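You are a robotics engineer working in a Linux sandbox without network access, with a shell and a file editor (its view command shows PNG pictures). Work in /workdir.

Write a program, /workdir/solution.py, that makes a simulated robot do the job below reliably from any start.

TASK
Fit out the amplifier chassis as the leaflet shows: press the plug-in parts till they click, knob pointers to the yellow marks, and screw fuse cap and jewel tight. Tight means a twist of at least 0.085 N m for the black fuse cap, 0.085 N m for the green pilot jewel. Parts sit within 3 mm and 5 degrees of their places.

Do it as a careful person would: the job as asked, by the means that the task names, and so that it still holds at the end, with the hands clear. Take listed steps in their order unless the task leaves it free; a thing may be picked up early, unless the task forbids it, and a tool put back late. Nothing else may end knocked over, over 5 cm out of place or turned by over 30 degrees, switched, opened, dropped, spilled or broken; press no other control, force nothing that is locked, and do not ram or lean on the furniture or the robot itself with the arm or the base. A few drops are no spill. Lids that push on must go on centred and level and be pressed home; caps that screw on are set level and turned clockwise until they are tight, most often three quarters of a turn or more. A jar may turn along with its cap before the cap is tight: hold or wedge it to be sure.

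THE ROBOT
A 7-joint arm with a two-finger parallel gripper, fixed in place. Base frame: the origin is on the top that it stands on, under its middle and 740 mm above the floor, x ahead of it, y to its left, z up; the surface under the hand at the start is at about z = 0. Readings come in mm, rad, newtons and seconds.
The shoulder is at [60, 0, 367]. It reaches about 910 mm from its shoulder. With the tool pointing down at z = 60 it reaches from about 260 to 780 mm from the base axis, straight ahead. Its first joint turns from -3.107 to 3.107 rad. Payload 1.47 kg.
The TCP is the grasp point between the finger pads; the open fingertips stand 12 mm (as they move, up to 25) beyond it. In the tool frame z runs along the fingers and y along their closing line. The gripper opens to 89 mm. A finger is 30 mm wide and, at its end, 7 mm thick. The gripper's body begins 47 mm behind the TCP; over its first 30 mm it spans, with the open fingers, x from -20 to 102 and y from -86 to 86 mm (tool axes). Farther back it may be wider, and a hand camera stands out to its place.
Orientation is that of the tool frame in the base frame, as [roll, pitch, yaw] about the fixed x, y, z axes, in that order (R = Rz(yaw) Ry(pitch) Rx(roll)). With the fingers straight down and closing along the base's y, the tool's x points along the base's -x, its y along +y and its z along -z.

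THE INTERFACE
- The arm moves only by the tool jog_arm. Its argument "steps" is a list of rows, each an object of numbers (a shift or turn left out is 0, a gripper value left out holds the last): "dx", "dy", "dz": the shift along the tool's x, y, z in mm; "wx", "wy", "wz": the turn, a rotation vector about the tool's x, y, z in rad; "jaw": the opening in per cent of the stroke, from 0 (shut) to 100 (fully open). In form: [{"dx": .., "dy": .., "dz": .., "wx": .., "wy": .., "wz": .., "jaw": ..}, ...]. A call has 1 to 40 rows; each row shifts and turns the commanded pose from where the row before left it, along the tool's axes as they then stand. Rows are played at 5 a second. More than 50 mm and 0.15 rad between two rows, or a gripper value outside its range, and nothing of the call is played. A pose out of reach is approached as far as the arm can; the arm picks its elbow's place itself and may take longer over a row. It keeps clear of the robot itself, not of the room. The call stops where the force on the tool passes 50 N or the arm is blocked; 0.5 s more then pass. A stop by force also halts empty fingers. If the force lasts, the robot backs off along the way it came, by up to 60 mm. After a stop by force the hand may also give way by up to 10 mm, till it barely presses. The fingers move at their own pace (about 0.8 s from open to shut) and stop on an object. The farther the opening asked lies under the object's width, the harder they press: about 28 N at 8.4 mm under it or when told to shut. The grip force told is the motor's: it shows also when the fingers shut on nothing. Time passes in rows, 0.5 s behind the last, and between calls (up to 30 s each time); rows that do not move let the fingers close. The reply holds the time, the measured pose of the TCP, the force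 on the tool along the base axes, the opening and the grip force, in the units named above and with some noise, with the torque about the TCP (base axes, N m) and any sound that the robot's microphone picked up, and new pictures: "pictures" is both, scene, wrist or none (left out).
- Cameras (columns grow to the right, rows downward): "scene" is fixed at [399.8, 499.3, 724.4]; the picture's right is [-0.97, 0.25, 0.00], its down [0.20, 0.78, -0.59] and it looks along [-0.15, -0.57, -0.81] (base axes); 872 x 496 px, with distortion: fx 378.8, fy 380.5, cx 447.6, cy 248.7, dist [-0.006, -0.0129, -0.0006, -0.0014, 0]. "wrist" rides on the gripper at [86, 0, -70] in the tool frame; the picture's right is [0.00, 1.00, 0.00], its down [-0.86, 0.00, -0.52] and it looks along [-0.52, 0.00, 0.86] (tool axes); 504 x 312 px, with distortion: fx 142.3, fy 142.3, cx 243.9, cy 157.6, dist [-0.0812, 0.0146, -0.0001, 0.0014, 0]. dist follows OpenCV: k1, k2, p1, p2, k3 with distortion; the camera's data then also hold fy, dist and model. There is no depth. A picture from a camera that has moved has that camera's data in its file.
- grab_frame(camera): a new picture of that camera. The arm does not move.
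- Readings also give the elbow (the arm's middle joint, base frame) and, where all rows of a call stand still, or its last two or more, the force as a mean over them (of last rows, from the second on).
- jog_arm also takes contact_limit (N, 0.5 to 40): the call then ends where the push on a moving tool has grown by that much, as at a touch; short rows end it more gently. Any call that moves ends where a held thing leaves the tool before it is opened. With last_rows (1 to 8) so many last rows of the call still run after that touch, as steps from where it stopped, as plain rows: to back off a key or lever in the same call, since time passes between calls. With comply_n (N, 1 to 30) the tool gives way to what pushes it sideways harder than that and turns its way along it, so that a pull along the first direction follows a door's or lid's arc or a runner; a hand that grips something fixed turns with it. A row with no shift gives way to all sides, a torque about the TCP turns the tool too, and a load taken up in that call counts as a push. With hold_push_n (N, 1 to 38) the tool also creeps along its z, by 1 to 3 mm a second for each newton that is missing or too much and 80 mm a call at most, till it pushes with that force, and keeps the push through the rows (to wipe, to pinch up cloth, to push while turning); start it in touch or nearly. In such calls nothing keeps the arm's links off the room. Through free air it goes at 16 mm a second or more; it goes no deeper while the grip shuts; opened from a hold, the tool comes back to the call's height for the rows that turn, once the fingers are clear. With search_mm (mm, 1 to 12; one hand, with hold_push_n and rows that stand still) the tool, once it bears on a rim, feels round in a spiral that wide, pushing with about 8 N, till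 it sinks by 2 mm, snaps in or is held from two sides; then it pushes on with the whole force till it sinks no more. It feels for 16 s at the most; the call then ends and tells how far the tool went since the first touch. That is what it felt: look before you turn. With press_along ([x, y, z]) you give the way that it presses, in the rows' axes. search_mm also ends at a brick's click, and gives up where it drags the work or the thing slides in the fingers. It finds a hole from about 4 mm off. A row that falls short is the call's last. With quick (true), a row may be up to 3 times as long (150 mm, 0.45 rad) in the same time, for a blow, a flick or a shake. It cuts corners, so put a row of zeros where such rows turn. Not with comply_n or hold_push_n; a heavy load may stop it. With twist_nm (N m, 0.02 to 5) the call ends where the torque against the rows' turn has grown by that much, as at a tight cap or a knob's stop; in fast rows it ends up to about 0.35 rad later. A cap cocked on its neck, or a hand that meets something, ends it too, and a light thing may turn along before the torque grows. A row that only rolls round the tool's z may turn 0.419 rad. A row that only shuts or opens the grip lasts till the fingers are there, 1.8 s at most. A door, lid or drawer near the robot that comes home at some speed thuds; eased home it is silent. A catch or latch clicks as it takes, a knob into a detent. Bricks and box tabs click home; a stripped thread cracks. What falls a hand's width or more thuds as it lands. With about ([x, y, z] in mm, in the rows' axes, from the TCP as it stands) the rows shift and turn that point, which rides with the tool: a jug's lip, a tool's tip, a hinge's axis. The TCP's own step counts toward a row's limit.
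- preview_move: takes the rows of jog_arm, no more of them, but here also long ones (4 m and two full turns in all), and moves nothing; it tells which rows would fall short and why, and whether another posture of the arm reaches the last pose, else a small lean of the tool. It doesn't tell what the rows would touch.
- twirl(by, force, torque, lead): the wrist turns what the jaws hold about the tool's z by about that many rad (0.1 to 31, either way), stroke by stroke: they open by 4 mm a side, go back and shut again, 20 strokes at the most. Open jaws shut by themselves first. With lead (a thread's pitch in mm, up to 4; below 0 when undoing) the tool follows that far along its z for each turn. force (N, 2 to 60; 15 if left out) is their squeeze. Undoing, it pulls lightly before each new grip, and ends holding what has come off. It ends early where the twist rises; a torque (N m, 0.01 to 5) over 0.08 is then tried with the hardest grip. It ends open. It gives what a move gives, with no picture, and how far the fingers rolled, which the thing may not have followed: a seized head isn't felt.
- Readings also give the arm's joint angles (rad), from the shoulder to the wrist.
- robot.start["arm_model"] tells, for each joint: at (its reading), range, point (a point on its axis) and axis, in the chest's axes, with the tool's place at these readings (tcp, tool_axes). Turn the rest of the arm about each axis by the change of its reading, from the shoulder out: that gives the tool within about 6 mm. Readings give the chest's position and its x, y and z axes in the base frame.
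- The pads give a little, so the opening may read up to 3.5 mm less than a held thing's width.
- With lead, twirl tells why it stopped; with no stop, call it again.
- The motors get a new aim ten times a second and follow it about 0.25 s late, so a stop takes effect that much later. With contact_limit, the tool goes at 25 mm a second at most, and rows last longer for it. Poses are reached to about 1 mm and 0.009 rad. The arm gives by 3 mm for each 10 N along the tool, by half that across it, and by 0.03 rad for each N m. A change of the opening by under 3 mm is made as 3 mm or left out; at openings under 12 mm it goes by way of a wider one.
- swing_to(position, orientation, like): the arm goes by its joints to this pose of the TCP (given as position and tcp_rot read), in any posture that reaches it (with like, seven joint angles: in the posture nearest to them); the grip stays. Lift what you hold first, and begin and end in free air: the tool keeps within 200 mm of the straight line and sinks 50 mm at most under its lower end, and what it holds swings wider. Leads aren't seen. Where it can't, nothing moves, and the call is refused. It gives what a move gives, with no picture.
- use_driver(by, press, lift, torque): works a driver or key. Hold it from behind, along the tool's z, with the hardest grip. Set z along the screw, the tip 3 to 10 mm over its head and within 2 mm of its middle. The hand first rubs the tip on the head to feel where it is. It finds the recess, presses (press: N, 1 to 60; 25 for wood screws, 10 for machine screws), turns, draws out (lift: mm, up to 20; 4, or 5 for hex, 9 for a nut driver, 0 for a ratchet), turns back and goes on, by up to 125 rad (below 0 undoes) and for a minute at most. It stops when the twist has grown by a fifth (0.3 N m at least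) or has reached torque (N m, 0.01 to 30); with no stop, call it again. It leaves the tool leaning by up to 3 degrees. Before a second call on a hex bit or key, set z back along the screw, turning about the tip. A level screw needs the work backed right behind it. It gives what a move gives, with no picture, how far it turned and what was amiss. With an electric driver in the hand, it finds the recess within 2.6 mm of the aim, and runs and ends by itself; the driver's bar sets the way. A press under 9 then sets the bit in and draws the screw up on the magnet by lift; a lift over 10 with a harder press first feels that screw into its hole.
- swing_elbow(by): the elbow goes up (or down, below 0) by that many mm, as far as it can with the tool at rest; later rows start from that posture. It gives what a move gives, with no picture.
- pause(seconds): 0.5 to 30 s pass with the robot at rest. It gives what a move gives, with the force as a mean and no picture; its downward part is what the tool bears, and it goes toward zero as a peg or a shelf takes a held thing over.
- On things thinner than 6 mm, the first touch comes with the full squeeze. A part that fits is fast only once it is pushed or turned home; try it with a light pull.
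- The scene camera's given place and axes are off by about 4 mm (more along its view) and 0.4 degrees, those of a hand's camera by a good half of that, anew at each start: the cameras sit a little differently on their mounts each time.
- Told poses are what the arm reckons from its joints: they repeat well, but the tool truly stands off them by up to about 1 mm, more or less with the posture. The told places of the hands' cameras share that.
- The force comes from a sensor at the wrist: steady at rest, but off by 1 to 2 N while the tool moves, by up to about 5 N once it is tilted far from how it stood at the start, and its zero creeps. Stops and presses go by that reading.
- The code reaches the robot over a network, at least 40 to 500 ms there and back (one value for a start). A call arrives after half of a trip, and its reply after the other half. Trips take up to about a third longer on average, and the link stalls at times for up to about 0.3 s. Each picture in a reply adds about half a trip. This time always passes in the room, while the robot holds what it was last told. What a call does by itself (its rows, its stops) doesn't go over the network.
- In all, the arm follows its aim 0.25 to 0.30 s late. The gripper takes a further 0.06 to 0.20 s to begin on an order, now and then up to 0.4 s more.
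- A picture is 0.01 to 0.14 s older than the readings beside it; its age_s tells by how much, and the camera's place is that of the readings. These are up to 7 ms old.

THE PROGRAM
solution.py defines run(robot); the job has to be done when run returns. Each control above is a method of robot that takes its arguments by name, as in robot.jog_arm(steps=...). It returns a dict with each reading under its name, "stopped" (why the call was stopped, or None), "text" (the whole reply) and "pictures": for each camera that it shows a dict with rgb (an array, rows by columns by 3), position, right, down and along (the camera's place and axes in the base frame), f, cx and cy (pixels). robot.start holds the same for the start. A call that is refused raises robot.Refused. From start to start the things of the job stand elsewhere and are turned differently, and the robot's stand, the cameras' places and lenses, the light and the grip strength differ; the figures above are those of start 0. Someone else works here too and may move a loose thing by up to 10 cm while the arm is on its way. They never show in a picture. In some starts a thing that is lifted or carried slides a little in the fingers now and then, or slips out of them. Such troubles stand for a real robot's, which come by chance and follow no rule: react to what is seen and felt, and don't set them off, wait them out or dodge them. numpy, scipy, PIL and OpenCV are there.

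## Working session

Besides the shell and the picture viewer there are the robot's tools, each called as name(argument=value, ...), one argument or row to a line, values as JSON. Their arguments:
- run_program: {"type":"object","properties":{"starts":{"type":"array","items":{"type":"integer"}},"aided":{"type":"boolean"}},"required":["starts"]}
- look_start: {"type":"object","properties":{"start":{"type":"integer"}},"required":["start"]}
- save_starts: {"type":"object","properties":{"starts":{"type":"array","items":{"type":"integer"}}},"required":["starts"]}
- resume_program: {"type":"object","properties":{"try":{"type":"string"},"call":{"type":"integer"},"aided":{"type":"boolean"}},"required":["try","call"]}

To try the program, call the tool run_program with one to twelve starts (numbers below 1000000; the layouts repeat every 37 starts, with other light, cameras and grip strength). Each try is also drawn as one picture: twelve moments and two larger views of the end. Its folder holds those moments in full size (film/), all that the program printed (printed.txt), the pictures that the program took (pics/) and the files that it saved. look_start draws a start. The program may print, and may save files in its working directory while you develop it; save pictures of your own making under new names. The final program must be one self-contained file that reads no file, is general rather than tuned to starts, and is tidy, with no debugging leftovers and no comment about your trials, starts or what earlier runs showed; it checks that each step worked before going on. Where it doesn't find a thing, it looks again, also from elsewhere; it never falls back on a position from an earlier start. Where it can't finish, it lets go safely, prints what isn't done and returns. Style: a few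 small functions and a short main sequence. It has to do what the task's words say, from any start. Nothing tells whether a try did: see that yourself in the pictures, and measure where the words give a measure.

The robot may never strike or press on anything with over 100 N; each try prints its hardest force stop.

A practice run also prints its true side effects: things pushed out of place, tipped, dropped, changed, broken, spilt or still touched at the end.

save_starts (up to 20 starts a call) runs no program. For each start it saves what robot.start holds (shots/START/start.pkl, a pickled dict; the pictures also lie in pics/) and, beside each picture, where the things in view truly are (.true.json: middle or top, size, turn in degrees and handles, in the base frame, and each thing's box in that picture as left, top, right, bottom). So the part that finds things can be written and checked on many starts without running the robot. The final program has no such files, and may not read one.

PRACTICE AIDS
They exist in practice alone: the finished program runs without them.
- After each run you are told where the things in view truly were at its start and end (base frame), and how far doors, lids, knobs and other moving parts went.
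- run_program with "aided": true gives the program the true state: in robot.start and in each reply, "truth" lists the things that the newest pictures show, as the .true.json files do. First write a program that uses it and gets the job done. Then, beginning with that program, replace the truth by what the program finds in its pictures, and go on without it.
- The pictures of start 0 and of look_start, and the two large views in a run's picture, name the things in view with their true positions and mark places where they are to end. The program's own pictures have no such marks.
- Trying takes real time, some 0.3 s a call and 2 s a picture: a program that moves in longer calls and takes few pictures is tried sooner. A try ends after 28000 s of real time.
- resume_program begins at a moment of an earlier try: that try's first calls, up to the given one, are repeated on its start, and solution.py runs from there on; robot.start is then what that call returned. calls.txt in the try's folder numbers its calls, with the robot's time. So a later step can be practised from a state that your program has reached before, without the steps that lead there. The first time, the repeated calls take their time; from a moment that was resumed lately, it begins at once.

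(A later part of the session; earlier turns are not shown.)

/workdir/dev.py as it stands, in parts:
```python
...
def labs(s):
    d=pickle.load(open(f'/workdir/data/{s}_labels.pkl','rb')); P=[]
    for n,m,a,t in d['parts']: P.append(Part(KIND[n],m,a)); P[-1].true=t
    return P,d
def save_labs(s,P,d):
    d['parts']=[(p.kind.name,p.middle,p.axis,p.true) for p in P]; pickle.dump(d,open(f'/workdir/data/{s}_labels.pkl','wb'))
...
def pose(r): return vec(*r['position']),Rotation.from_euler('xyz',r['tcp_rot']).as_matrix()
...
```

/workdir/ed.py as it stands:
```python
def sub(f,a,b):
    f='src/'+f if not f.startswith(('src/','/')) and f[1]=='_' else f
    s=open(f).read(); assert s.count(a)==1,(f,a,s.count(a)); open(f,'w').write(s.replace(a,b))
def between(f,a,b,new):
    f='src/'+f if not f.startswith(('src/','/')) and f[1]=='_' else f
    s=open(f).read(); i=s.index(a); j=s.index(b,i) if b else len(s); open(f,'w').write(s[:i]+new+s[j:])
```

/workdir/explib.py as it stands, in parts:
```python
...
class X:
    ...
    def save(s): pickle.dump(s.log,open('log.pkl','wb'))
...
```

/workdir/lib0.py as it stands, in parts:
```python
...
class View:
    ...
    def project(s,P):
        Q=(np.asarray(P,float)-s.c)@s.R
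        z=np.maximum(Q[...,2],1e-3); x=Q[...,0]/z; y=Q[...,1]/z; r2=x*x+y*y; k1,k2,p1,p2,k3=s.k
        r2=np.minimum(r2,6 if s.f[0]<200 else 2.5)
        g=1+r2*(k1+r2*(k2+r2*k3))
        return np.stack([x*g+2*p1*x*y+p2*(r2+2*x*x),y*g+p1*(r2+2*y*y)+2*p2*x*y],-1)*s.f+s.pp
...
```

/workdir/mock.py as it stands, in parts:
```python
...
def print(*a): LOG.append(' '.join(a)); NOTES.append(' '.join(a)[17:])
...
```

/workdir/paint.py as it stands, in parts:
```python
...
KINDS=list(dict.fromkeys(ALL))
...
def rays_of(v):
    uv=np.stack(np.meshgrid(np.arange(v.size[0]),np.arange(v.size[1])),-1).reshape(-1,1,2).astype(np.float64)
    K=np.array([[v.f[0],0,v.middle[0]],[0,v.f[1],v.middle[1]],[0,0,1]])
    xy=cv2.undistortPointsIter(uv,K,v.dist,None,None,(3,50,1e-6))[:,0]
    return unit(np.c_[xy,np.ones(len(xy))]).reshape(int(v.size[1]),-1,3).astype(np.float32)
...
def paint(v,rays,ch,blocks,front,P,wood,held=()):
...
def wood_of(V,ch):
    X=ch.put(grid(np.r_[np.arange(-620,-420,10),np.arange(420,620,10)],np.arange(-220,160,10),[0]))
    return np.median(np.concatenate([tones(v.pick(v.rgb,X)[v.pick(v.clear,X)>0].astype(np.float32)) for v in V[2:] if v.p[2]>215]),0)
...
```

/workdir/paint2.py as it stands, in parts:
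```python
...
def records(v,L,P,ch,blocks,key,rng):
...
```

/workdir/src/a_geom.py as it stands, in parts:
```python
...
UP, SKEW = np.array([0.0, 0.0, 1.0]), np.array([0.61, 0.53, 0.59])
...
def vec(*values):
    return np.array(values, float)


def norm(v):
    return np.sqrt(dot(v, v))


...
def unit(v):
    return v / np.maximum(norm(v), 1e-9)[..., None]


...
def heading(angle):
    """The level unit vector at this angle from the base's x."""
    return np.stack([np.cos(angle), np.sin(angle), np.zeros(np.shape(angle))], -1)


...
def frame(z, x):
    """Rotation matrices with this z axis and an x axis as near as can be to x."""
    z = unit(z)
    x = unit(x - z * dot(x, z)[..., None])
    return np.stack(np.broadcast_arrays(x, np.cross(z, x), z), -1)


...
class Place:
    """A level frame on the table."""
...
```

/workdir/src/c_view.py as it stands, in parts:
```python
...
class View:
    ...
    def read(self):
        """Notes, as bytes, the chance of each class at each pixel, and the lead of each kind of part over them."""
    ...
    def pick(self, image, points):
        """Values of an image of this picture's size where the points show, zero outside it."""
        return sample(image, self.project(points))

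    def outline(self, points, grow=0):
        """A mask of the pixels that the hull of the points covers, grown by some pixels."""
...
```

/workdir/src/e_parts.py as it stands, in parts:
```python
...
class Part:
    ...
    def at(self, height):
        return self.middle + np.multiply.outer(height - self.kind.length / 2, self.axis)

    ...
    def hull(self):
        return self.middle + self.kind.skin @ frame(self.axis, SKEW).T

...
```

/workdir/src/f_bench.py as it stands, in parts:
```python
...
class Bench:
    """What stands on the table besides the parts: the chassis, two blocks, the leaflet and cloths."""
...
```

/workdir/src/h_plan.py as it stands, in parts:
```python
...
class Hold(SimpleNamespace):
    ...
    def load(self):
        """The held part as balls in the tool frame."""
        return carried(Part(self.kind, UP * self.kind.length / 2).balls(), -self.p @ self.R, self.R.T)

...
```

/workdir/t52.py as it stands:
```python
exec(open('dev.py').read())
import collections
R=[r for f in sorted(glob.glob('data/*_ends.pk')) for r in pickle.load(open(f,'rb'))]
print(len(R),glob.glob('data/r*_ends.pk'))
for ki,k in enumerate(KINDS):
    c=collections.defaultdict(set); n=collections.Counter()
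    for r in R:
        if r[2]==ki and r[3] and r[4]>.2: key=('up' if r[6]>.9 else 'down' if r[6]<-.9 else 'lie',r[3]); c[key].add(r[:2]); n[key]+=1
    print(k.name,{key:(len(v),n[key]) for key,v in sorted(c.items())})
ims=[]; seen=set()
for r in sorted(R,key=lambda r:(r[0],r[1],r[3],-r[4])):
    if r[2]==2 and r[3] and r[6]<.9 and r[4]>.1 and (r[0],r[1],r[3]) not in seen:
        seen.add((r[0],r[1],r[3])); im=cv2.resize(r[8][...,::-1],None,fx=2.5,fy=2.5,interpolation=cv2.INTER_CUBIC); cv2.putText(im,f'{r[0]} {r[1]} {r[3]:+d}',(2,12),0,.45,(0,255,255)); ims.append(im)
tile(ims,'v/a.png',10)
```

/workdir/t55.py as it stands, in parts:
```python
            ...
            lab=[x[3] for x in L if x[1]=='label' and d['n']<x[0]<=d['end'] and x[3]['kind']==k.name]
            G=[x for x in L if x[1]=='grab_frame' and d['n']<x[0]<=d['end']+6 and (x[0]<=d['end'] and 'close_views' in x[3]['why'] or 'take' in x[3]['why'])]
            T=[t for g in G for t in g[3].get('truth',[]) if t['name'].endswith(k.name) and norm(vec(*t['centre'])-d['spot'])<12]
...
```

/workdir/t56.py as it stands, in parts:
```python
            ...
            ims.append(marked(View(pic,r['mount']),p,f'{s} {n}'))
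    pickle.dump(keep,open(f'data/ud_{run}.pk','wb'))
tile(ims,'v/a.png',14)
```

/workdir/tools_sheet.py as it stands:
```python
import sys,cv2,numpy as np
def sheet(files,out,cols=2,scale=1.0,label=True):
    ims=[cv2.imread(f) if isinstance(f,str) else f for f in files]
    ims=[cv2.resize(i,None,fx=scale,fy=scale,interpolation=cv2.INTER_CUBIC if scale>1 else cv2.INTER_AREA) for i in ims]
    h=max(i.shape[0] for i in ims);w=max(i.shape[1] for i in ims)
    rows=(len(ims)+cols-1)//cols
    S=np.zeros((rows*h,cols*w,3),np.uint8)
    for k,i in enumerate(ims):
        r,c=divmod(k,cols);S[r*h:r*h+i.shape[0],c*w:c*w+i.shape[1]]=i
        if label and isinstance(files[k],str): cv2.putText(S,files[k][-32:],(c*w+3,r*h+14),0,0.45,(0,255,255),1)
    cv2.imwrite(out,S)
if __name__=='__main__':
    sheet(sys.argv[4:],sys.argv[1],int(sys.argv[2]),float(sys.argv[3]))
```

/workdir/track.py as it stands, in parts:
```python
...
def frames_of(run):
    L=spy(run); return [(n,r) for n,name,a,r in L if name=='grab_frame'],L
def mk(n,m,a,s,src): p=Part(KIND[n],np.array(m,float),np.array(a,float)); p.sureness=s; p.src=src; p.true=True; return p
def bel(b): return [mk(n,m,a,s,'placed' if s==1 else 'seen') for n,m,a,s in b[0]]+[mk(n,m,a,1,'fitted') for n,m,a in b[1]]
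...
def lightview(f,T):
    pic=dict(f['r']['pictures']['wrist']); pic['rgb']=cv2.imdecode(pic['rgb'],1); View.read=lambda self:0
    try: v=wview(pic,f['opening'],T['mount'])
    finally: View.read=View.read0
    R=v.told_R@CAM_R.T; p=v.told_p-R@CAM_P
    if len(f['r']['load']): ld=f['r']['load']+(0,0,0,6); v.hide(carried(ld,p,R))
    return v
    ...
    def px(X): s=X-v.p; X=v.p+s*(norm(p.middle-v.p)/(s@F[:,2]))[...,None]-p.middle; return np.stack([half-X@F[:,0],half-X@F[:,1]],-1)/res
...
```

View /workdir/v/a.png

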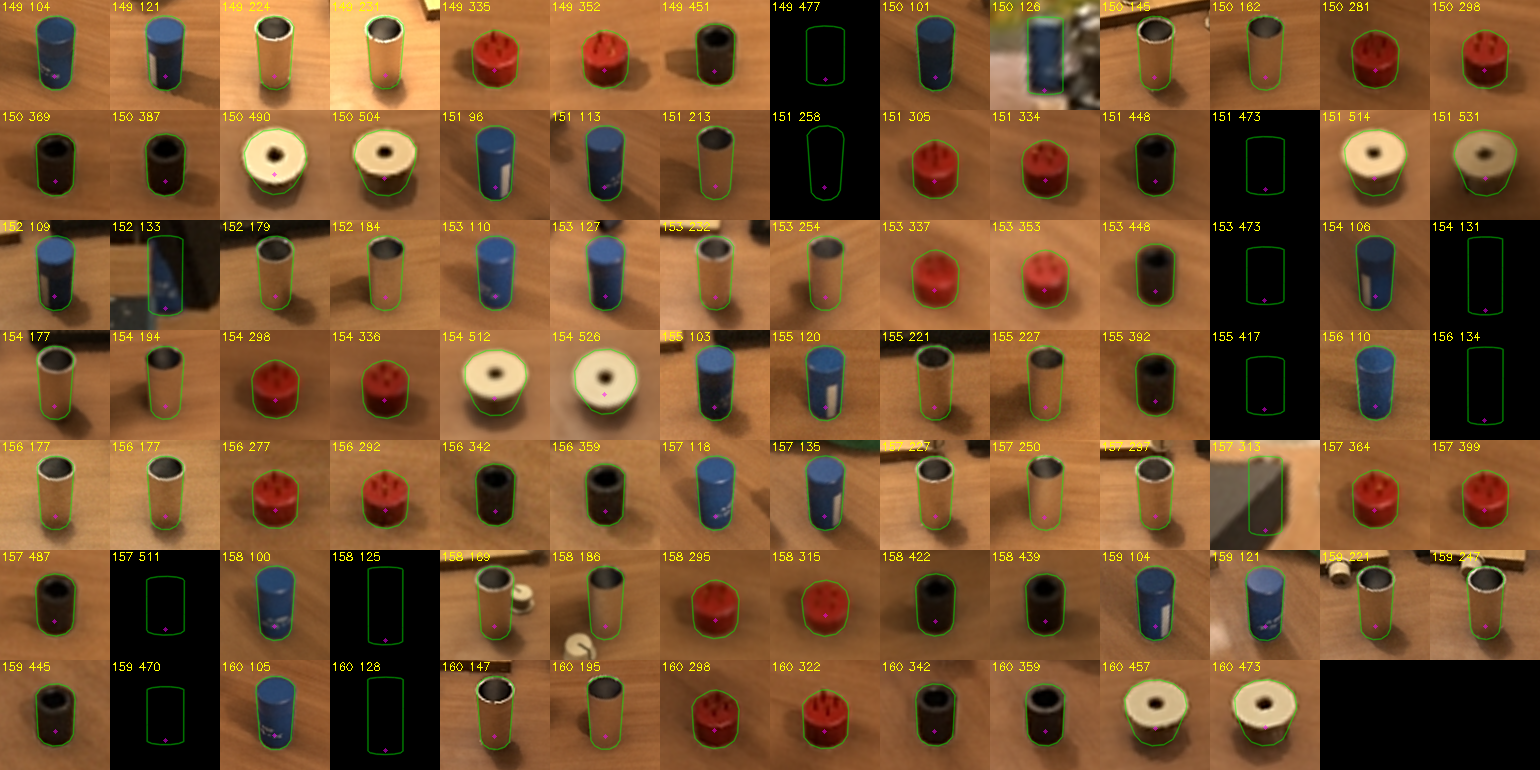

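```bash
cd /workdir && nproc && df -h . | tail -1 && du -sh data runs && cat paint.py && cat pack.py
```

```text
2
/dev/vda        252G   14G   69G  17% /
4.1G	data
7.4G	runs
from dev import *
KINDS=list(dict.fromkeys(ALL))
# label ids: 0 other 1 deck 2 block top 3 leaflet 4 cloth; parts 5+3*k+(0 lower,1 upper,2 unsure); 255 ignore
def rays_of(v):
    uv=np.stack(np.meshgrid(np.arange(v.size[0]),np.arange(v.size[1])),-1).reshape(-1,1,2).astype(np.float64)
    K=np.array([[v.f[0],0,v.middle[0]],[0,v.f[1],v.middle[1]],[0,0,1]])
    xy=cv2.undistortPointsIter(uv,K,v.dist,None,None,(3,50,1e-6))[:,0]
    return unit(np.c_[xy,np.ones(len(xy))]).reshape(int(v.size[1]),-1,3).astype(np.float32)
def hit_box(b,o,d):
    o=np.float32((o-b.centre)@b.R); d=d@np.float32(b.R); inv=1/np.where(np.abs(d)<1e-7,1e-7,d); h=np.float32(b.half)
    t1,t2=(-h-o)*inv,(h-o)*inv; lo=np.minimum(t1,t2); near=np.maximum(np.maximum(lo[...,0],lo[...,1]),lo[...,2]); hi=np.maximum(t1,t2); far=np.minimum(np.minimum(hi[...,0],hi[...,1]),hi[...,2])
    return np.where((near<far)&(near>0),near,np.inf),lo[...,2]==near
def hit_rev(corners,foot,axis,o,d):
    o=o-foot; oz=o@axis; dz=d@axis; oo=o@o-oz*oz; od=d@o-oz*dz; dd=1-dz*dz; best=np.full(len(d),np.inf)
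    for (h0,r0),(h1,r1) in zip(corners,corners[1:]):
        with np.errstate(all='ignore'):
            if h1==h0:
                t=(h0-oz)/dz; r2=oo+2*od*t+dd*t*t; ok=(r2<=max(r0,r1)**2)&(t>0); best=np.where(ok,np.minimum(best,t),best)
            else:
                k=(r1-r0)/(h1-h0); c0=r0+k*(oz-h0); c1=k*dz; A=dd-c1*c1; B=od-c0*c1; C=oo-c0*c0; D=np.sqrt(B*B-A*C)
                for t in ((-B-D)/A,(-B+D)/A):
                    h=oz+t*dz; ok=(h>=h0)&(h<=h1)&(t>0); best=np.where(ok,np.minimum(best,t),best)
    with np.errstate(all='ignore'): return best,oz+best*dz
def paint(v,rays,ch,blocks,front,P,wood,held=()):
    d=rays@np.float32(v.R.T); o=v.p; L=np.zeros(d.shape[:2],np.uint8)
    with np.errstate(all='ignore'): Z=np.where(d[...,2]<0,-o[2]/d[...,2],np.inf)
    ground=ch.take(o+d*np.minimum(Z,5000)[...,None]); lean=turn(0,np.radians(-29))
    boxes=[(ch.box((0,0,26),(190,100,26)),1,0),(ch.box((-151,65,74),(28,29,24)),0,0),(ch.box((148,65,77),(35,31,25)),0,0),(STAND[0],0,0)]+[(b.box((0,0,9),(85,125,9)),2,0) for b in blocks]
    boxes+=[(Box(front.put(lean@vec(0,.5,152)),(210,.5,152),front.R@lean),3,3)]
    for b,top,side in boxes:
        t,istop=hit_box(b,o,d); m=t<Z; Z=np.where(m,t,Z); L[m]=np.where(istop[m],top,side)
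    solid=Z<-o[2]/np.minimum(d[...,2],-1e-6)-.5
    def each(corners,foot,axis,hull):
        m=v.outline(hull,3)
        if not m.any(): return
        t,h=hit_rev(corners,foot,axis,o,d[m].astype(float)); idx=np.flatnonzero(m); ok=t<Z.flat[idx]; Z.flat[idx[ok]]=t[ok]; return idx[ok],h[ok]
    for c in STAND[1:]+[Cylinder(vec(60,0,290),UP,150,90)]:
        r,l=c.half[0],2*c.half[1]; x=each([(0,0),(0,r),(l,r),(l,0)],c.centre-UP*l/2,UP,c.hull())
        if x: L.flat[x[0]]=0; solid.flat[x[0]]=True
    for places,height,radius in ((PREAMPS+[LINK],8,13),(OUTPUTS+[RECTIFIER],13,17.5),(CLAMPS,14,18.5),([PILOT],11,10),([FUSE],18,7.5)):
        for xy in places:
            c=Cylinder(ch.at(*xy,DECK),UP,height,radius); x=each([(0,0),(0,radius),(height,radius),(height,0)],ch.at(*xy,DECK),UP,c.hull())
            if x: L.flat[x[0]]=1; solid.flat[x[0]]=True
    for p in P:
        x=each(p.kind.corners,p.at(0),p.axis,p.hull())
        if x: L.flat[x[0]]=5+3*KINDS.index(p.kind)+(2 if p.true=='unsure' else np.where(x[1]<.2*p.kind.length,0,np.where(x[1]>.8*p.kind.length,1,2)))
    tone=cv2.GaussianBlur(tones(v.rgb)-wood,(0,0),.8).astype(np.float32); fr=front.take(ch.put(ground))
    lf=np.uint8(L==3); L[(cv2.dilate(lf,disc(3))>0)&(cv2.erode(lf,disc(2))==0)&(L<5)&(L!=1)]=255
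    back=v.outline(front.put(vec(*[(x,y,z) for x in(-212,212) for y,z in((0,0),(148,268),(300,0))])),2)&(L!=3)&~solid&(L==0); L[back]=255
    for sign,test in ((1,tone[...,1]<-.35),(-1,tone[...,0]>.17)):
        zone=hit_box(front.box((sign*365,85,45),(145,140,45)),o,d)[0]<Z+1
        m=np.uint8(zone&test&(L==0)&~solid&(v.clear>0)); m=cv2.morphologyEx(cv2.morphologyEx(m,cv2.MORPH_OPEN,disc(1)),cv2.MORPH_CLOSE,disc(3))
        n,lab,st,_=cv2.connectedComponentsWithStats(m)
        L[(cv2.dilate(m,disc(2))>0)&(L==0)]=255
        if n>1:
            c=v.project(front.at(sign*330,70,20)); big=[i for i in range(1,n) if st[i,4]>200 and (lab==i)[v.outline(front.box((sign*335,75,15),(25,25,15)).hull())].any()]
            for i in big:
                hull=np.zeros_like(m); cv2.fillConvexPoly(hull,cv2.convexHull(np.argwhere(lab==i)[:,::-1].astype(np.int32)),1)
                L[(hull>0)&(L==0)&~solid&((np.abs(tone[...,0])>.07)|(tone[...,2]<-.4))]=255; L[(lab==i)&(L==255)]=4
    L[(L>=5)&(L<255)&(Z>520)]=255
    L[v.clear==0]=255
    return L
def wood_of(V,ch):
    X=ch.put(grid(np.r_[np.arange(-620,-420,10),np.arange(420,620,10)],np.arange(-220,160,10),[0]))
    return np.median(np.concatenate([tones(v.pick(v.rgb,X)[v.pick(v.clear,X)>0].astype(np.float32)) for v in V[2:] if v.p[2]>215]),0)
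COL=np.random.default_rng(3).integers(40,255,(256,3)); COL[0]=0; COL[255]=(60,60,60)
def overlay(v,L): return np.uint8(v.rgb[...,::-1]*.55+COL[L]*.45)
if __name__=='__main__':
    for s in (STARTS[int(sys.argv[1])::2] if len(sys.argv)==2 else map(int,sys.argv[2:])):
        V,ch,T=data(s); P,d=labs(s); rays=rays_of(V[0]); wood=wood_of(V,ch)
        Ls=[paint(v,rays,ch,[Place(*x) for x in d['blocks']],Place(*d['front']),P,wood) for v in V]
        np.save(f'data/{s}_xy.npy',np.array([np.dstack([v.rgb,L]) for v,L in zip(V,Ls)]))
        if len(sys.argv)>2: tile([overlay(V[i],Ls[i]) for i in (0,1,7,14,17,20,26,30,36)],'v/a.png',3)
import pickle,sys,numpy as np,lzma,base64,net
def pack(f,name,doc,cal=0):
    P,plan=pickle.load(open(f,'rb')); C=len(P['sb']); h,hb=P['h'][:16],P['hb'][:16].copy()
    if cal: w=net.WT[:16].copy(); w[11]=1; w[13]=2; hb-=cal*np.log(w)
    parts=[P['s'].T,P['sb']]
    for i,op in enumerate(plan):
        if op=='b': parts+=[P[f'w{i}'].T,P[f'b{i}'],P[f'k{i}']]
    raw=np.concatenate([np.clip(np.round(p*48),-127,127).astype(np.int8).ravel() for p in parts+[h.T,hb-(hb.max()+hb.min())/2*bool(cal)]]).tobytes()
    t=base64.b85encode(lzma.compress(raw,filters=[dict(id=lzma.FILTER_LZMA2,lc=0,lp=0,pb=0)])).decode()
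    return f'\n# {doc}\n{name} = dict(channels={C}, layers="{plan}", outputs={len(hb)}, weights="""\n'+'\n'.join(t[i:i+120] for i in range(0,len(t),120))+'\n""")\n'
open('src/z_weights.py','w').write('\n\n# ---------------------------------------------------------------- the networks\n'+pack(sys.argv[1],'CLASS_NET','What a pixel shows: the room, the deck, a block, the leaflet, a cloth, or one of KINDS.',float(sys.argv[3]) if len(sys.argv)>3 else 1)+pack(sys.argv[2],'END_NET','For each of KINDS, whether a close view of one of its ends shows its top (over 0) or its foot.'))
```

```bash
cd /workdir && export OMP_NUM_THREADS=1 OPENBLAS_NUM_THREADS=1 && cat > t57.py <<'EOF'
from track import *
import paint as PA, paint2
f4=np.float32
def ends_of(v,p,s,i,rng,L=None,fakes=True):
    R=[]; fake=[]
    for _ in range(rng.poisson((3 if p.axis[2]<.9 else .6) if p.kind.length<30 else .3)*fakes):
        a=UP if rng.random()<.4 else heading(rng.uniform(0,7))+UP*rng.choice([0,.15,rng.normal()*.8]); a=unit(a)
        if abs(a@p.axis)<.8: fake.append(Part(p.kind,p.middle+rng.normal(size=3)*1.5+(p.kind.length>30)*(rng.choice([-1,1])*a+p.axis*rng.choice([-1,1]))*rng.uniform(0,p.kind.length/2.5),a))
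    for q in [p]+fake:
        k=q.kind
        if k.name=='fuse': continue
        for h,sg in((0,-1),(k.length,1)):
            c=q.at(h); dist=norm(v.p-c); cs=unit(v.p-c)@q.axis*sg
            if dist>300 or cs<-.3 or unit(c-v.p)@v.R[:,2]<.65: continue
            pts=q.at(h-sg*vec(1,3,5)); px=np.int32(v.project(pts)+.5)
            if (px<0).any() or (px>=v.size).any() or ((L[px[:,1],px[:,0]].astype(int)-5)//3!=KINDS.index(k)).any(): continue
            F=frame(v.p-c,q.axis*sg); g=np.linspace(-1,1,48)*(k.radius+5)*1.5; X=q.at(h-3*sg)+g[None,:,None]*F[:,0]+g[:,None,None]*F[:,1]
            if v.pick(v.clear,X[12:-12,12:-12]).min()<1: continue
            R.append((s,i,KINDS.index(k),sg*(q is p),cs,dist,q.axis[2],k.radius+5,cv2.remap(v.rgb,v.project(X).astype(f4),None,cv2.INTER_CUBIC)))
    return R
for run in sys.argv[1:]:
    F,L=frames_of(run); R=dict(F); s=int(run.split('_')[1]); rng=np.random.default_rng(s); op={}; o=88.9
    for n,name,a,r in L: o=r.get('opening',o); op[n]=o
    mount=F[-1][1]['mount']; T=dict(mount=mount); lv=lambda n:lightview(dict(r=R[n],opening=op[n]),T)
    b0=[i for i,x in enumerate(L) if x[1]=='belief'][0]; ch=Place(*L[b0][3]['belief'][2])
    V=[lv(x[0]) for x in L[:b0] if x[1]=='grab_frame']
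    for v in V: v.read()
    B=Bench(V,ch); rays=PA.rays_of(V[0]); wood=PA.wood_of(V,ch); front=Place(*B.front.at(0,17,0)[:2],B.front.pose[2])
    items=[]
    if run[:3]=='036': items=[(mk(k,c,a,1,'ud'),ns) for k,c,a,ns in pickle.load(open(f'data/ud_{run}.pk','rb'))]
    for i,x in enumerate(L):
        if run[:3]!='036' and x[1]=='belief' and i>b0:
            G=[g for g in L[max(i-40,0):i] if g[1]=='grab_frame'][-2:]
            if not all('close_views' in g[3]['why'] for g in G): continue
            k,c,a,su=x[3]['belief'][0][-1]; p=mk(k,c,a,su,'ex')
            if su<.25 or .2<abs(a[2])<.99: continue
            if k=='capacitor' and s%37==12:
                print('layout 12',c,a)
                continue
            items.append((p,[g[0] for g in G]))
    X=[]; REC=[]; E=[]
    for i,(p,ns) in enumerate(items):
        for n in ns:
            r=R[n]; v=lv(n)
            if unit(p.middle-v.p)@v.R[:,2]<.7 or norm(p.middle-v.p)>260: continue
            if run[:3]=='036' and 'take' in r['why'] and n!=min([m for m in ns if 'take' in R[m]['why']]): continue
            others=[q for q in bel(r['belief']) if not(q.kind is p.kind and norm(q.middle-p.middle)<25) and not(q.kind.name==p.kind.name and norm(q.middle-p.middle)<25)]
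            Lb=PA.paint(v,rays,ch,B.blocks,front,others+[p],wood)
            E+=ends_of(v,p,s,100+i,rng,Lb)
            if run[:3]=='036':
                m=v.outline(p.hull(),22); own=v.outline(p.hull(),1)
                for q in others: m&=~v.outline(q.hull(),4)|own
                Lb[~m]=255; rec=paint2.records(v,Lb,[p],ch,B.blocks,(s,i),rng)
                REC+=[(len(X),)+x for x in rec if x[2]!=11]; X.append(np.dstack([v.rgb,Lb]))
    pickle.dump(E,open(f'data/x{run}_ends.pk','wb'))
    if X: np.save(f'data/x{run}_xy.npy',np.array(X)); np.save(f'data/x{run}_rec.npy',np.array(REC))
    print(run,len(items),len(X),len(E),sum(e[6]<-.9 and e[3]!=0 for e in E),flush=True)
EOF
(python3 t57.py 036_{149..160} $(ls runs | grep ^034 | sed 's/start//') > /tmp/a.txt 2>&1 &  python3 t57.py $(ls runs | grep ^035 | sed 's/start//') > /tmp/b.txt 2>&1; wait); cat /tmp/a.txt /tmp/b.txt
```

```text
036_149 4 24 37 24
036_150 5 33 66 33
036_151 5 45 83 44
036_152 2 10 11 10
036_153 4 29 47 29
036_154 4 33 75 33
036_155 3 17 31 17
036_156 4 22 35 22
036_157 5 39 62 38
036_158 4 28 49 28
036_159 3 23 28 23
036_160 5 48 95 48
layout 12 [331.77 -95.76  49.  ] [0. 0. 1.]
layout 12 [ 310.71 -266.06   15.  ] [-0.04  1.    0.  ]
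layout 12 [ 321.56 -331.63   31.  ] [0. 0. 1.]
034_86 28 0 71 2
034_87 27 0 76 2
034_88 31 0 78 0
034_89 25 0 60 0
034_90 32 0 75 0
034_91 30 0 76 2
034_92 27 0 78 0
034_93 25 0 64 0
034_94 24 0 62 0
034_95 28 0 72 0
034_96 30 0 72 0
034_97 28 0 77 0
035_135 24 0 57 0
035_136 27 0 67 0
035_137 28 0 83 2
035_138 32 0 86 2
035_139 29 0 75 0
035_140 26 0 65 0
035_141 32 0 73 0
035_142 31 0 88 2
035_143 29 0 69 0
035_144 30 0 73 2
035_145 27 0 65 0
035_147 28 0 67 0
```

```bash
cd /workdir && export OMP_NUM_THREADS=1 OPENBLAS_NUM_THREADS=1 && cat > t58.py <<'EOF'
exec(open('dev.py').read())
import shutil
for f,i in(('data/49_ends.pk',1),('data/r033_123_ends.pk',4)):
    if not os.path.exists(f+'.old'):
        shutil.copy(f,f+'.old'); R=pickle.load(open(f,'rb'))
        print(f,[(r[1],r[3],round(r[6],2)) for r in R if r[2]==2 and r[3] and r[6]<.9])
        pickle.dump([r[:3]+(-r[3],)+r[4:] if r[2]==2 and r[1]==i else r for r in R],open(f,'wb'))
        P,d=labs(49)
if not os.path.exists('data/49_labels.pkl.old'):
    shutil.copy('data/49_labels.pkl','data/49_labels.pkl.old'); P,d=labs(49); print(P[1].kind.name,P[1].axis); P[1].axis=-P[1].axis; save_labs(49,P,d)
for f in sorted(glob.glob('data/x03[45]*_ends.pk')):
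    print(f[6:13],{(KINDS[r[2]].name,r[1]) for r in pickle.load(open(f,'rb')) if r[6]<-.9 and r[3]},end='; ')
print([f for f in glob.glob('data/*_ends.pk') if any(r[0]%37==12 for r in pickle.load(open(f,'rb'))[:1])])
EOF
python3 t58.py; python3 t52.py
```

```text
data/49_ends.pk [(1, 1, np.float64(0.0)), (1, -1, np.float64(0.0)), (1, 1, np.float64(0.0)), (1, -1, np.float64(0.0)), (1, 1, np.float64(0.0)), (1, 1, np.float64(0.0)), (1, -1, np.float64(0.0)), (1, 1, np.float64(0.0)), (1, 1, np.float64(0.0)), (1, 1, np.float64(0.0)), (1, 1, np.float64(0.0)), (1, 1, np.float64(0.0)), (1, 1, np.float64(0.0)), (1, 1, np.float64(0.0)), (1, -1, np.float64(0.0)), (1, 1, np.float64(0.0)), (1, 1, np.float64(0.0)), (1, 1, np.float64(0.0))]
data/r033_123_ends.pk [(4, -1, np.float64(0.0)), (4, 1, np.float64(0.0)), (4, -1, np.float64(0.0)), (4, 1, np.float64(0.0)), (4, 1, np.float64(0.0)), (4, 1, np.float64(0.0)), (4, 1, np.float64(0.0)), (4, -1, np.float64(0.0)), (4, 1, np.float64(0.0)), (4, -1, np.float64(0.0)), (4, -1, np.float64(0.0)), (4, 1, np.float64(0.0)), (4, 1, np.float64(0.0)), (4, 1, np.float64(0.0)), (4, 1, np.float64(0.0)), (4, -1, np.float64(0.0)), (4, -1, np.float64(0.0)), (4, -1, np.float64(0.0)), (4, -1, np.float64(0.0)), (4, 1, np.float64(0.0)), (4, 1, np.float64(0.0)), (4, -1, np.float64(0.0)), (4, -1, np.float64(0.0)), (4, 1, np.float64(0.0)), (4, -1, np.float64(0.0)), (33, 1, np.float64(0.0)), (33, 1, np.float64(0.0)), (33, -1, np.float64(0.0)), (33, -1, np.float64(0.0)), (33, 1, np.float64(0.0)), (4, -1, np.float64(0.0)), (4, 1, np.float64(0.0)), (4, -1, np.float64(0.0)), (4, 1, np.float64(0.0)), (4, 1, np.float64(0.0)), (33, -1, np.float64(0.0)), (33, -1, np.float64(0.0)), (33, -1, np.float64(0.0))]
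capacitor [-0.04  1.    0.  ]
034_86_ {('knob', 125)}; 034_87_ {('knob', 124)}; 034_88_ set(); 034_89_ set(); 034_90_ set(); 034_91_ {('knob', 127)}; 034_92_ set(); 034_93_ set(); 034_94_ set(); 034_95_ set(); 034_96_ set(); 034_97_ set(); 035_135 set(); 035_136 set(); 035_137 {('knob', 122)}; 035_138 {('knob', 129)}; 035_139 set(); 035_140 set(); 035_141 set(); 035_142 {('knob', 128)}; 035_143 set(); 035_144 {('knob', 128)}; 035_145 set(); 035_147 set(); ['data/x036_160_ends.pk', 'data/49_ends.pk', 'data/x034_86_ends.pk', 'data/r033_123_ends.pk']
23658 ['data/r032_108_ends.pk', 'data/r033_133_ends.pk', 'data/r033_127_ends.pk', 'data/r031_78_ends.pk', 'data/r031_83_ends.pk', 'data/r033_129_ends.pk', 'data/r033_130_ends.pk', 'data/r033_131_ends.pk', 'data/r031_77_ends.pk', 'data/r032_105_ends.pk', 'data/r032_100_ends.pk', 'data/r033_125_ends.pk', 'data/r031_75_ends.pk', 'data/r033_128_ends.pk', 'data/r033_146_ends.pk', 'data/r031_74_ends.pk', 'data/r031_81_ends.pk', 'data/r031_76_ends.pk', 'data/r033_124_ends.pk', 'data/r031_84_ends.pk', 'data/r032_107_ends.pk', 'data/r032_104_ends.pk', 'data/r031_85_ends.pk', 'data/r032_110_ends.pk', 'data/r032_101_ends.pk', 'data/r032_106_ends.pk', 'data/r033_126_ends.pk', 'data/r031_79_ends.pk', 'data/r032_102_ends.pk', 'data/r032_103_ends.pk', 'data/r033_132_ends.pk', 'data/r033_123_ends.pk', 'data/r031_82_ends.pk', 'data/r032_111_ends.pk']
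output valve {('lie', -1): (16, 24), ('lie', 1): (20, 43), ('up', 1): (199, 954)}
rectifier valve {('lie', -1): (74, 149), ('lie', 1): (63, 150), ('up', 1): (58, 213)}
capacitor {('down', -1): (12, 72), ('lie', -1): (15, 34), ('lie', 1): (19, 63), ('up', 1): (191, 1299)}
preamp valve {('lie', -1): (146, 282), ('lie', 1): (135, 257), ('up', 1): (216, 1529)}
screening can {('down', -1): (13, 100), ('lie', -1): (210, 486), ('lie', 1): (181, 438), ('up', 1): (187, 1066)}
link plug {('down', -1): (9, 83), ('lie', -1): (15, 38), ('lie', 1): (18, 60), ('up', 1): (104, 782)}
fuse {}
fuse cap {('down', -1): (12, 86), ('lie', -1): (91, 266), ('lie', 1): (97, 328), ('up', 1): (51, 159)}
pilot bulb {('lie', -1): (10, 21), ('lie', 1): (10, 28), ('up', 1): (90, 793)}
jewel {('lie', -1): (11, 26), ('lie', 1): (13, 38), ('up', 1): (108, 861)}
knob {('down', -1): (27, 170), ('lie', -1): (52, 163), ('lie', 1): (44, 84), ('up', 1): (353, 2657)}
```

View /workdir/v/a.png

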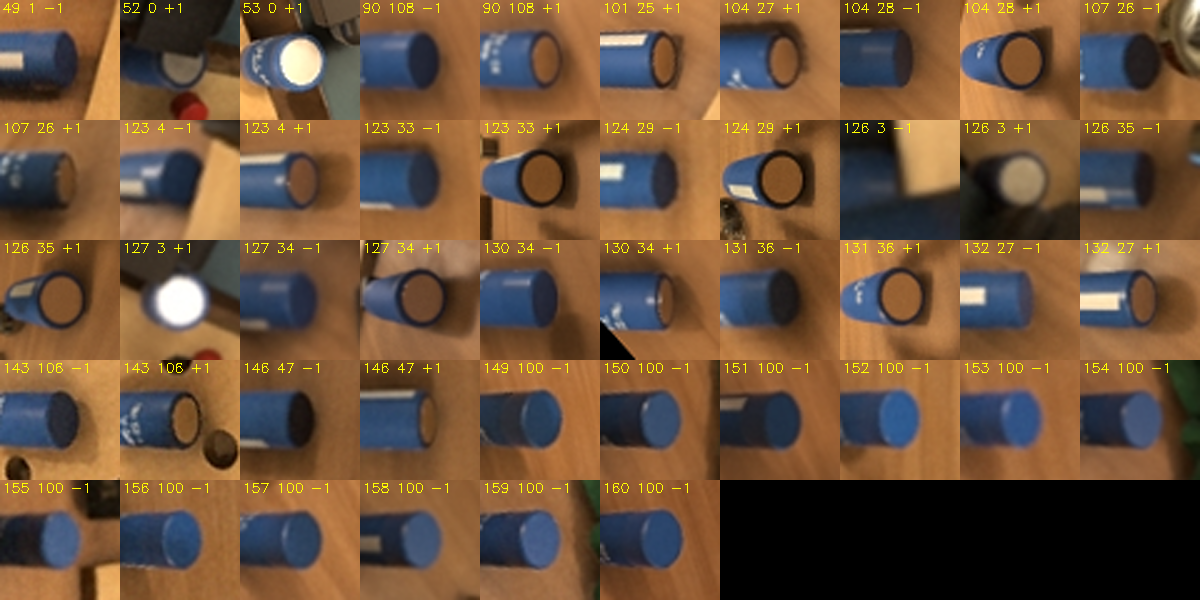

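```bash
cd /workdir && ls -lat data/*.net data/*.log /tmp/*.log 2>/dev/null | head -20; grep -rl "endnet.py" /tmp/bash_jobs.*/*/ 2>/dev/null | head; grep -rh "endnet.py e\|net2.py c" /tmp/bash_jobs.*/*/ ~/.bash_history 2>/dev/null | cut -c1-250 | head; for f in $(ls -t data/*.log /tmp/*.log 2>/dev/null| head -5); do echo == $f; tail -12 $f | cut -c1-200; done
```

```text
-rw-r--r-- 1 agent agent 136845 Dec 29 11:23 data/c48b.net
-rw-r--r-- 1 agent agent  26373 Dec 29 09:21 data/e24.net
-rw-r--r-- 1 agent agent  20229 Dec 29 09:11 data/e3.net
-rw-r--r-- 1 agent agent 136845 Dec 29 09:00 data/c48a.net
-rw-r--r-- 1 agent agent  69252 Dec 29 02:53 data/b32.net
-rw-r--r-- 1 agent agent    896 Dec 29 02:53 /tmp/b32.log
-rw-r--r-- 1 agent agent    781 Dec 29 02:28 /tmp/pl1.log
-rw-r--r-- 1 agent agent  69252 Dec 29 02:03 data/b32_0.net
-rw-r--r-- 1 agent agent  69252 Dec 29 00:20 data/a32.net
-rw-r--r-- 1 agent agent    899 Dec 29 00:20 /tmp/a32.log
-rw-r--r-- 1 agent agent  20229 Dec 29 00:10 data/eall.net
-rw-r--r-- 1 agent agent     30 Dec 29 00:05 /tmp/eall.log
-rw-r--r-- 1 agent agent  14853 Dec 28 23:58 data/e1.net
-rw-r--r-- 1 agent agent  14853 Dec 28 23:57 data/e0.net
-rw-r--r-- 1 agent agent  43899 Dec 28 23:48 data/a24.net
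-rw-r--r-- 1 agent agent    893 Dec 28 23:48 /tmp/a24.log
-rw-r--r-- 1 agent agent  43899 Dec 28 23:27 data/t1.net
-rw-r--r-- 1 agent agent  43899 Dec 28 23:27 data/t2.net
-rw-r--r-- 1 agent agent  43897 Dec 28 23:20 data/t.net
== /tmp/b32.log
16913 weights
7000 303 [0.252 0.   ] [0.324 0.   ] [87 64 90 60 60 57 67 82 57 65 85 36 79 45 74 61]
14000 599 [0.256 0.   ] [0.381 0.   ] [87 63 89 61 53 60 52 85 52 68 84 29 82 44 68 51]
21000 874 [0.253 0.   ] [0.392 0.   ] [85 67 88 61 56 60 57 83 52 62 81 36 75 31 67 43]
28000 1173 [0.244 0.   ] [0.323 0.   ] [87 65 88 48 60 61 64 84 60 59 84 39 81 52 69 58]
35000 1492 [0.229 0.   ] [0.316 0.   ] [87 65 89 68 63 62 70 85 62 63 87 41 80 46 54 63]
42000 1795 [0.215 0.   ] [0.318 0.   ] [88 70 90 67 56 60 72 86 61 65 84 38 83 55 77 60]
49000 2102 [0.2 0. ] [0.297 0.   ] [86 62 88 62 70 64 70 86 66 68 89 42 78 53 80 65]
56000 2407 [0.187 0.   ] [0.263 0.   ] [88 61 91 67 63 70 70 86 66 69 88 42 84 58 80 64]
63000 2704 [0.174 0.   ] [0.247 0.   ] [90 74 91 69 69 70 72 87 68 69 89 41 87 54 75 70]
70000 2987 [0.168 0.   ] [0.237 0.   ] [90 69 91 69 71 68 74 87 70 68 86 42 83 55 74 70]
== /tmp/pl1.log
40 51s preamp v:L-0s5.0 screen90:inf/1.6endt15r-90
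42 53s preamp90:inf/2.3l90t0r90 preamp90:inf/4.4endt0r-90 screen90:inf/1.4l105t15r-90 screen90:4.1l33t57r0/1.5l90t0r90
43 35s preamp90:inf/2.3l90t0r90 screen90:4.8l54t36r2/1.4endt15r-90
44 34s output90:inf/1.9l90t0r90 screen90:inf/1.7l130t40r-90 fuse:L-14s0.0 pilot bu:L-14s7.5
45 36s preamp90:inf/2.5endt0r-90 screen90:inf/1.4l90t0r90 fuse c90:5.0l62t28r-15/2.7l90t0r-90
46 44s preamp90:inf/2.3l90t0r-90 preamp90:inf/2.3l105t15r-90 screen90:inf/1.5l90t0r90 screen90:inf/2.7endt45r-90
48 44s preamp90:inf/2.8endt0r-90 screen90:inf/1.7endt15r-90 screen90:inf/1.7l105t15r-90 fuse:L-0s7.5 fuse c90:6.2l40t50r0/2.7endt0r-90
49 41s preamp90:inf/2.3l90t0r-85 screen90:inf/1.4l90t0r90 screen90:inf/1.4l90t0r90 knob180:inf/3.1l130t50r114
== /tmp/a32.log
16913 weights
5000 230 [0.541 0.108] [0.546 0.12 ] [75 52 73 45 55 48 57 78 50 61 86 28 64 30 55 53]
10000 448 [0.409 0.094] [0.513 0.113] [79 54 81 48 42 48 62 79 51 64 87 31 59 46 66 53]
15000 662 [0.391 0.09 ] [0.501 0.126] [79 56 81 47 58 46 65 78 52 59 83 27 53 51 65 61]
20000 886 [0.363 0.086] [0.429 0.133] [81 57 82 59 73 56 62 81 50 69 87 32 60 47 71 55]
25000 1105 [0.334 0.081] [0.443 0.107] [81 63 82 55 74 52 48 80 55 65 84 32 68 49 59 55]
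30000 1394 [0.312 0.078] [0.446 0.107] [80 53 82 64 61 59 46 81 54 67 80 40 63 50 68 65]
35000 1614 [0.285 0.073] [0.352 0.106] [85 63 84 69 72 64 72 81 59 61 88 39 80 51 54 70]
40000 1833 [0.26  0.069] [0.368 0.093] [84 71 85 75 78 64 62 82 62 72 87 36 79 56 72 62]
45000 2047 [0.235 0.064] [0.315 0.103] [87 67 87 78 78 61 60 82 62 72 77 40 77 55 70 72]
50000 2264 [0.216 0.061] [0.289 0.096] [88 69 88 79 82 68 72 82 64 73 89 42 81 58 75 73]
== /tmp/eall.log
4000 105 0.198
8000 197 0.123
== /tmp/a24.log
10577 weights
3000 114 [0.643 0.119] [0.696 0.139] [71 53 69 42 43 20 36 78 40 52 80 20 63 36 43 41]
6000 231 [0.473 0.101] [0.578 0.137] [76 52 78 39 48 42 39 75 47 59 78 29 53 43 61 51]
9000 347 [0.455 0.099] [0.545 0.123] [78 56 76 49 56 45 54 73 48 45 82 27 50 40 62 55]
12000 460 [0.429 0.096] [0.527 0.117] [77 47 78 45 60 45 56 75 48 58 82 28 69 45 53 59]
15000 580 [0.399 0.089] [0.479 0.114] [78 39 80 52 69 50 56 79 54 62 88 28 67 46 58 57]
18000 704 [0.37  0.086] [0.493 0.114] [78 53 79 53 61 52 57 79 56 55 83 35 65 48 63 59]
21000 828 [0.342 0.083] [0.437 0.109] [80 59 81 56 69 54 60 81 57 60 85 36 73 49 64 61]
24000 949 [0.316 0.079] [0.401 0.111] [81 48 82 59 68 57 62 80 59 63 85 34 66 49 69 66]
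27000 1073 [0.295 0.075] [0.395 0.104] [82 56 82 60 68 59 68 79 60 64 86 38 74 56 66 67]
30000 1195 [0.273 0.072] [0.366 0.103] [83 62 84 65 72 62 67 80 62 70 85 40 77 58 69 68]
```

```bash
cd /workdir && export OMP_NUM_THREADS=1 OPENBLAS_NUM_THREADS=1 && cat net.py | grep -n "Soap" -A22 | head -60; python3 - <<'EOF'
from ed import *
s=open('t57.py').read()
s=s.replace("""    for i,x in enumerate(L):
        if run[:3]!='036'""","""    if run[:3]=='036':
        for i,x in enumerate(L):
            if x[1]=='label' and x[3]['kind'] in('capacitor','link plug') and x[3]['dot']>.99 and (abs(x[3]['axis'][2])<.1 or x[3]['axis'][2]>.99):
                items.append((mk(x[3]['kind'],x[3]['middle'],x[3]['axis'],1,'ex'),[g[0] for g in L[:i] if g[1]=='grab_frame'][-2:]))
    for i,x in enumerate(L):
        if run[:3]!='036'""")
s=s.replace("""                print('layout 12',c,a)
                continue""","""                if c[1]<-200: p.axis=-p.axis""")
s=s.replace("if run[:3]=='036':\n                m=","if p.src=='ud':\n                m=")
open('t57.py','w').write(s)
EOF
(python3 t57.py 036_{149..154} 034_86 > /tmp/a.txt 2>&1 &  python3 t57.py 036_{155..160} > /tmp/b.txt 2>&1; wait); cat /tmp/a.txt /tmp/b.txt; cat > t59.py <<'EOF'
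exec(open('dev.py').read())
R=[r for f in sorted(glob.glob('data/x036*_ends.pk')+['data/x034_86_ends.pk']) for r in pickle.load(open(f,'rb'))]
ims=[]; seen=set()
for r in sorted(R,key=lambda r:(r[2],r[3],r[0],r[1],-r[4])):
    if r[2] in(2,5) and r[3] and r[6]>-.9 and r[4]>.1 and (r[0],r[1],r[3]) not in seen:
        seen.add((r[0],r[1],r[3])); im=cv2.resize(r[8][...,::-1],None,fx=2,fy=2,interpolation=cv2.INTER_CUBIC); cv2.putText(im,f'{r[0]} {r[1]} {r[3]:+d}',(2,12),0,.4,(0,255,255)); ims.append(im)
tile(ims,'v/a.png',14)
EOF
python3 t59.py
```

```text
102:class Soap:
103-    def __init__(s,P): s.S={}; s.it=0; s.groups=[('s','sb'),('h','hb')]+[(k,'b'+k[1:] if k[0]=='w' else None) for k in P if k[0] in'wk']
104-    def step(s,P,G,rate,decay=.01):
105-        s.it+=1; it=s.it; gn=np.sqrt(sum(float((x*x).sum()) for x in G.values())); s.avg=gn if it==1 else .98*s.avg+.02*min(gn,2*s.avg); clip=min(1,1.5*s.avg/gn)
106-        for k,bk in s.groups:
107-            g=G[k].reshape(len(G[k]),-1)*f4(clip)
108-            if bk: g=np.c_[g,G[bk]*f4(clip)]
109-            st=s.S.setdefault(k,dict(m=0*g,v=0*g,L=0,R=0,QL=np.eye(len(g),dtype=f4),QR=np.eye(g.shape[1],dtype=f4)))
110-            st['L']=.98*st['L']+.02*g@g.T; st['R']=.98*st['R']+.02*g.T@g; st['m']=.93*st['m']+.07*g
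111-            if it==1: st['QL']=np.linalg.eigh(st['L'])[1]; st['QR']=np.linalg.eigh(st['R'])[1]
112-            elif it%10==0:
113-                for side,ax in(('L',0),('R',1)):
114-                    Q0=st['Q'+side]; o=np.argsort(-np.einsum('ij,ik,kj->j',Q0,st[side],Q0)); st['v']=np.take(st['v'],o,ax); st['Q'+side]=np.linalg.qr((st[side]+1e-12*np.eye(len(Q0),dtype=f4))@Q0[:,o])[0]
115-            QL,QR=st['QL'],st['QR']; st['v']=.99*st['v']+.01*(QL.T@g@QR)**2
116-            u=(QL@((QL.T@st['m']@QR/(1-.93**it))/(np.sqrt(st['v']/(1-.99**it))+1e-8))@QR.T*rate*(it>1)).astype(f4)
117-            if bk: P[bk]-=u[:,-1]; u=u[:,:-1]
118-            P[k]-=u.reshape(P[k].shape)+f4(decay*rate)*P[k]
119-        for k in P: np.clip(P[k],-127/SCALE,127/SCALE,out=P[k])
120-if __name__=='__main__':
121-    name,C,plan,steps,lr=sys.argv[1],int(sys.argv[2]),sys.argv[3],int(sys.argv[4]),float(sys.argv[5]); opt=dict(a.split('=') for a in sys.argv[6:])
122-    files=sorted(glob.glob('data/*_xy.npy')); hold=[f for f in files if f.split('/')[1].split('_')[0] in opt.get('hold','46,53,59,64').split(',')]
123-    D=Data([f for f in files if f not in hold]); rng=np.random.default_rng(int(opt.get('seed',0)))
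124-    val=[]
--
127:    soap=Soap(P); t0=time.time(); acc=np.zeros(2); every=max(steps//10,50)
128-    for it in range(1,steps+1):
129-        Q=quant(P) if it>steps*.9 else P
130-        I,L=D.batch(rng); keep=[]; z=forward(Q,plan,I,keep); l1,l2,g,*_=loss(z,L); G=backward(Q,plan,keep,g); acc+=(l1,l2)
131-        soap.step(P,G,lr*min(it/300,1)*(.01+.99*min(1,(1-it/steps)/.7)))
132-        if it%every==0:
133-            vl=np.zeros(2); inter=np.zeros(NC); uni=np.zeros(NC)+1e-9
134-            for I,L in val:
135-                a,b,_,p,T,w=loss(forward(Q,plan,I),L); vl+=(a,b); ok=w>0; h=(p.argmax(0)==np.arange(NC)[:,None])&ok; t=(T.argmax(0)==np.arange(NC)[:,None])&ok; inter+=(h&t).sum(1); uni+=(h|t).sum(1)
136-            print(it,round(time.time()-t0),(acc/every).round(3),(vl/max(len(val),1)).round(3),(100*inter/uni).round().astype(int),flush=True); acc[:]=0
137-            pickle.dump((Q if it==steps else P,plan),open(f'data/{name}.net','wb'))
036_149 10 24 58 24
036_150 8 33 83 33
036_151 11 45 110 44
036_152 3 10 14 10
036_153 9 29 63 29
036_154 5 33 77 33
034_86 31 0 90 4
036_155 6 17 37 17
036_156 6 22 49 22
036_157 11 39 81 38
036_158 6 28 58 28
036_159 6 23 34 23
036_160 7 48 104 48
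```

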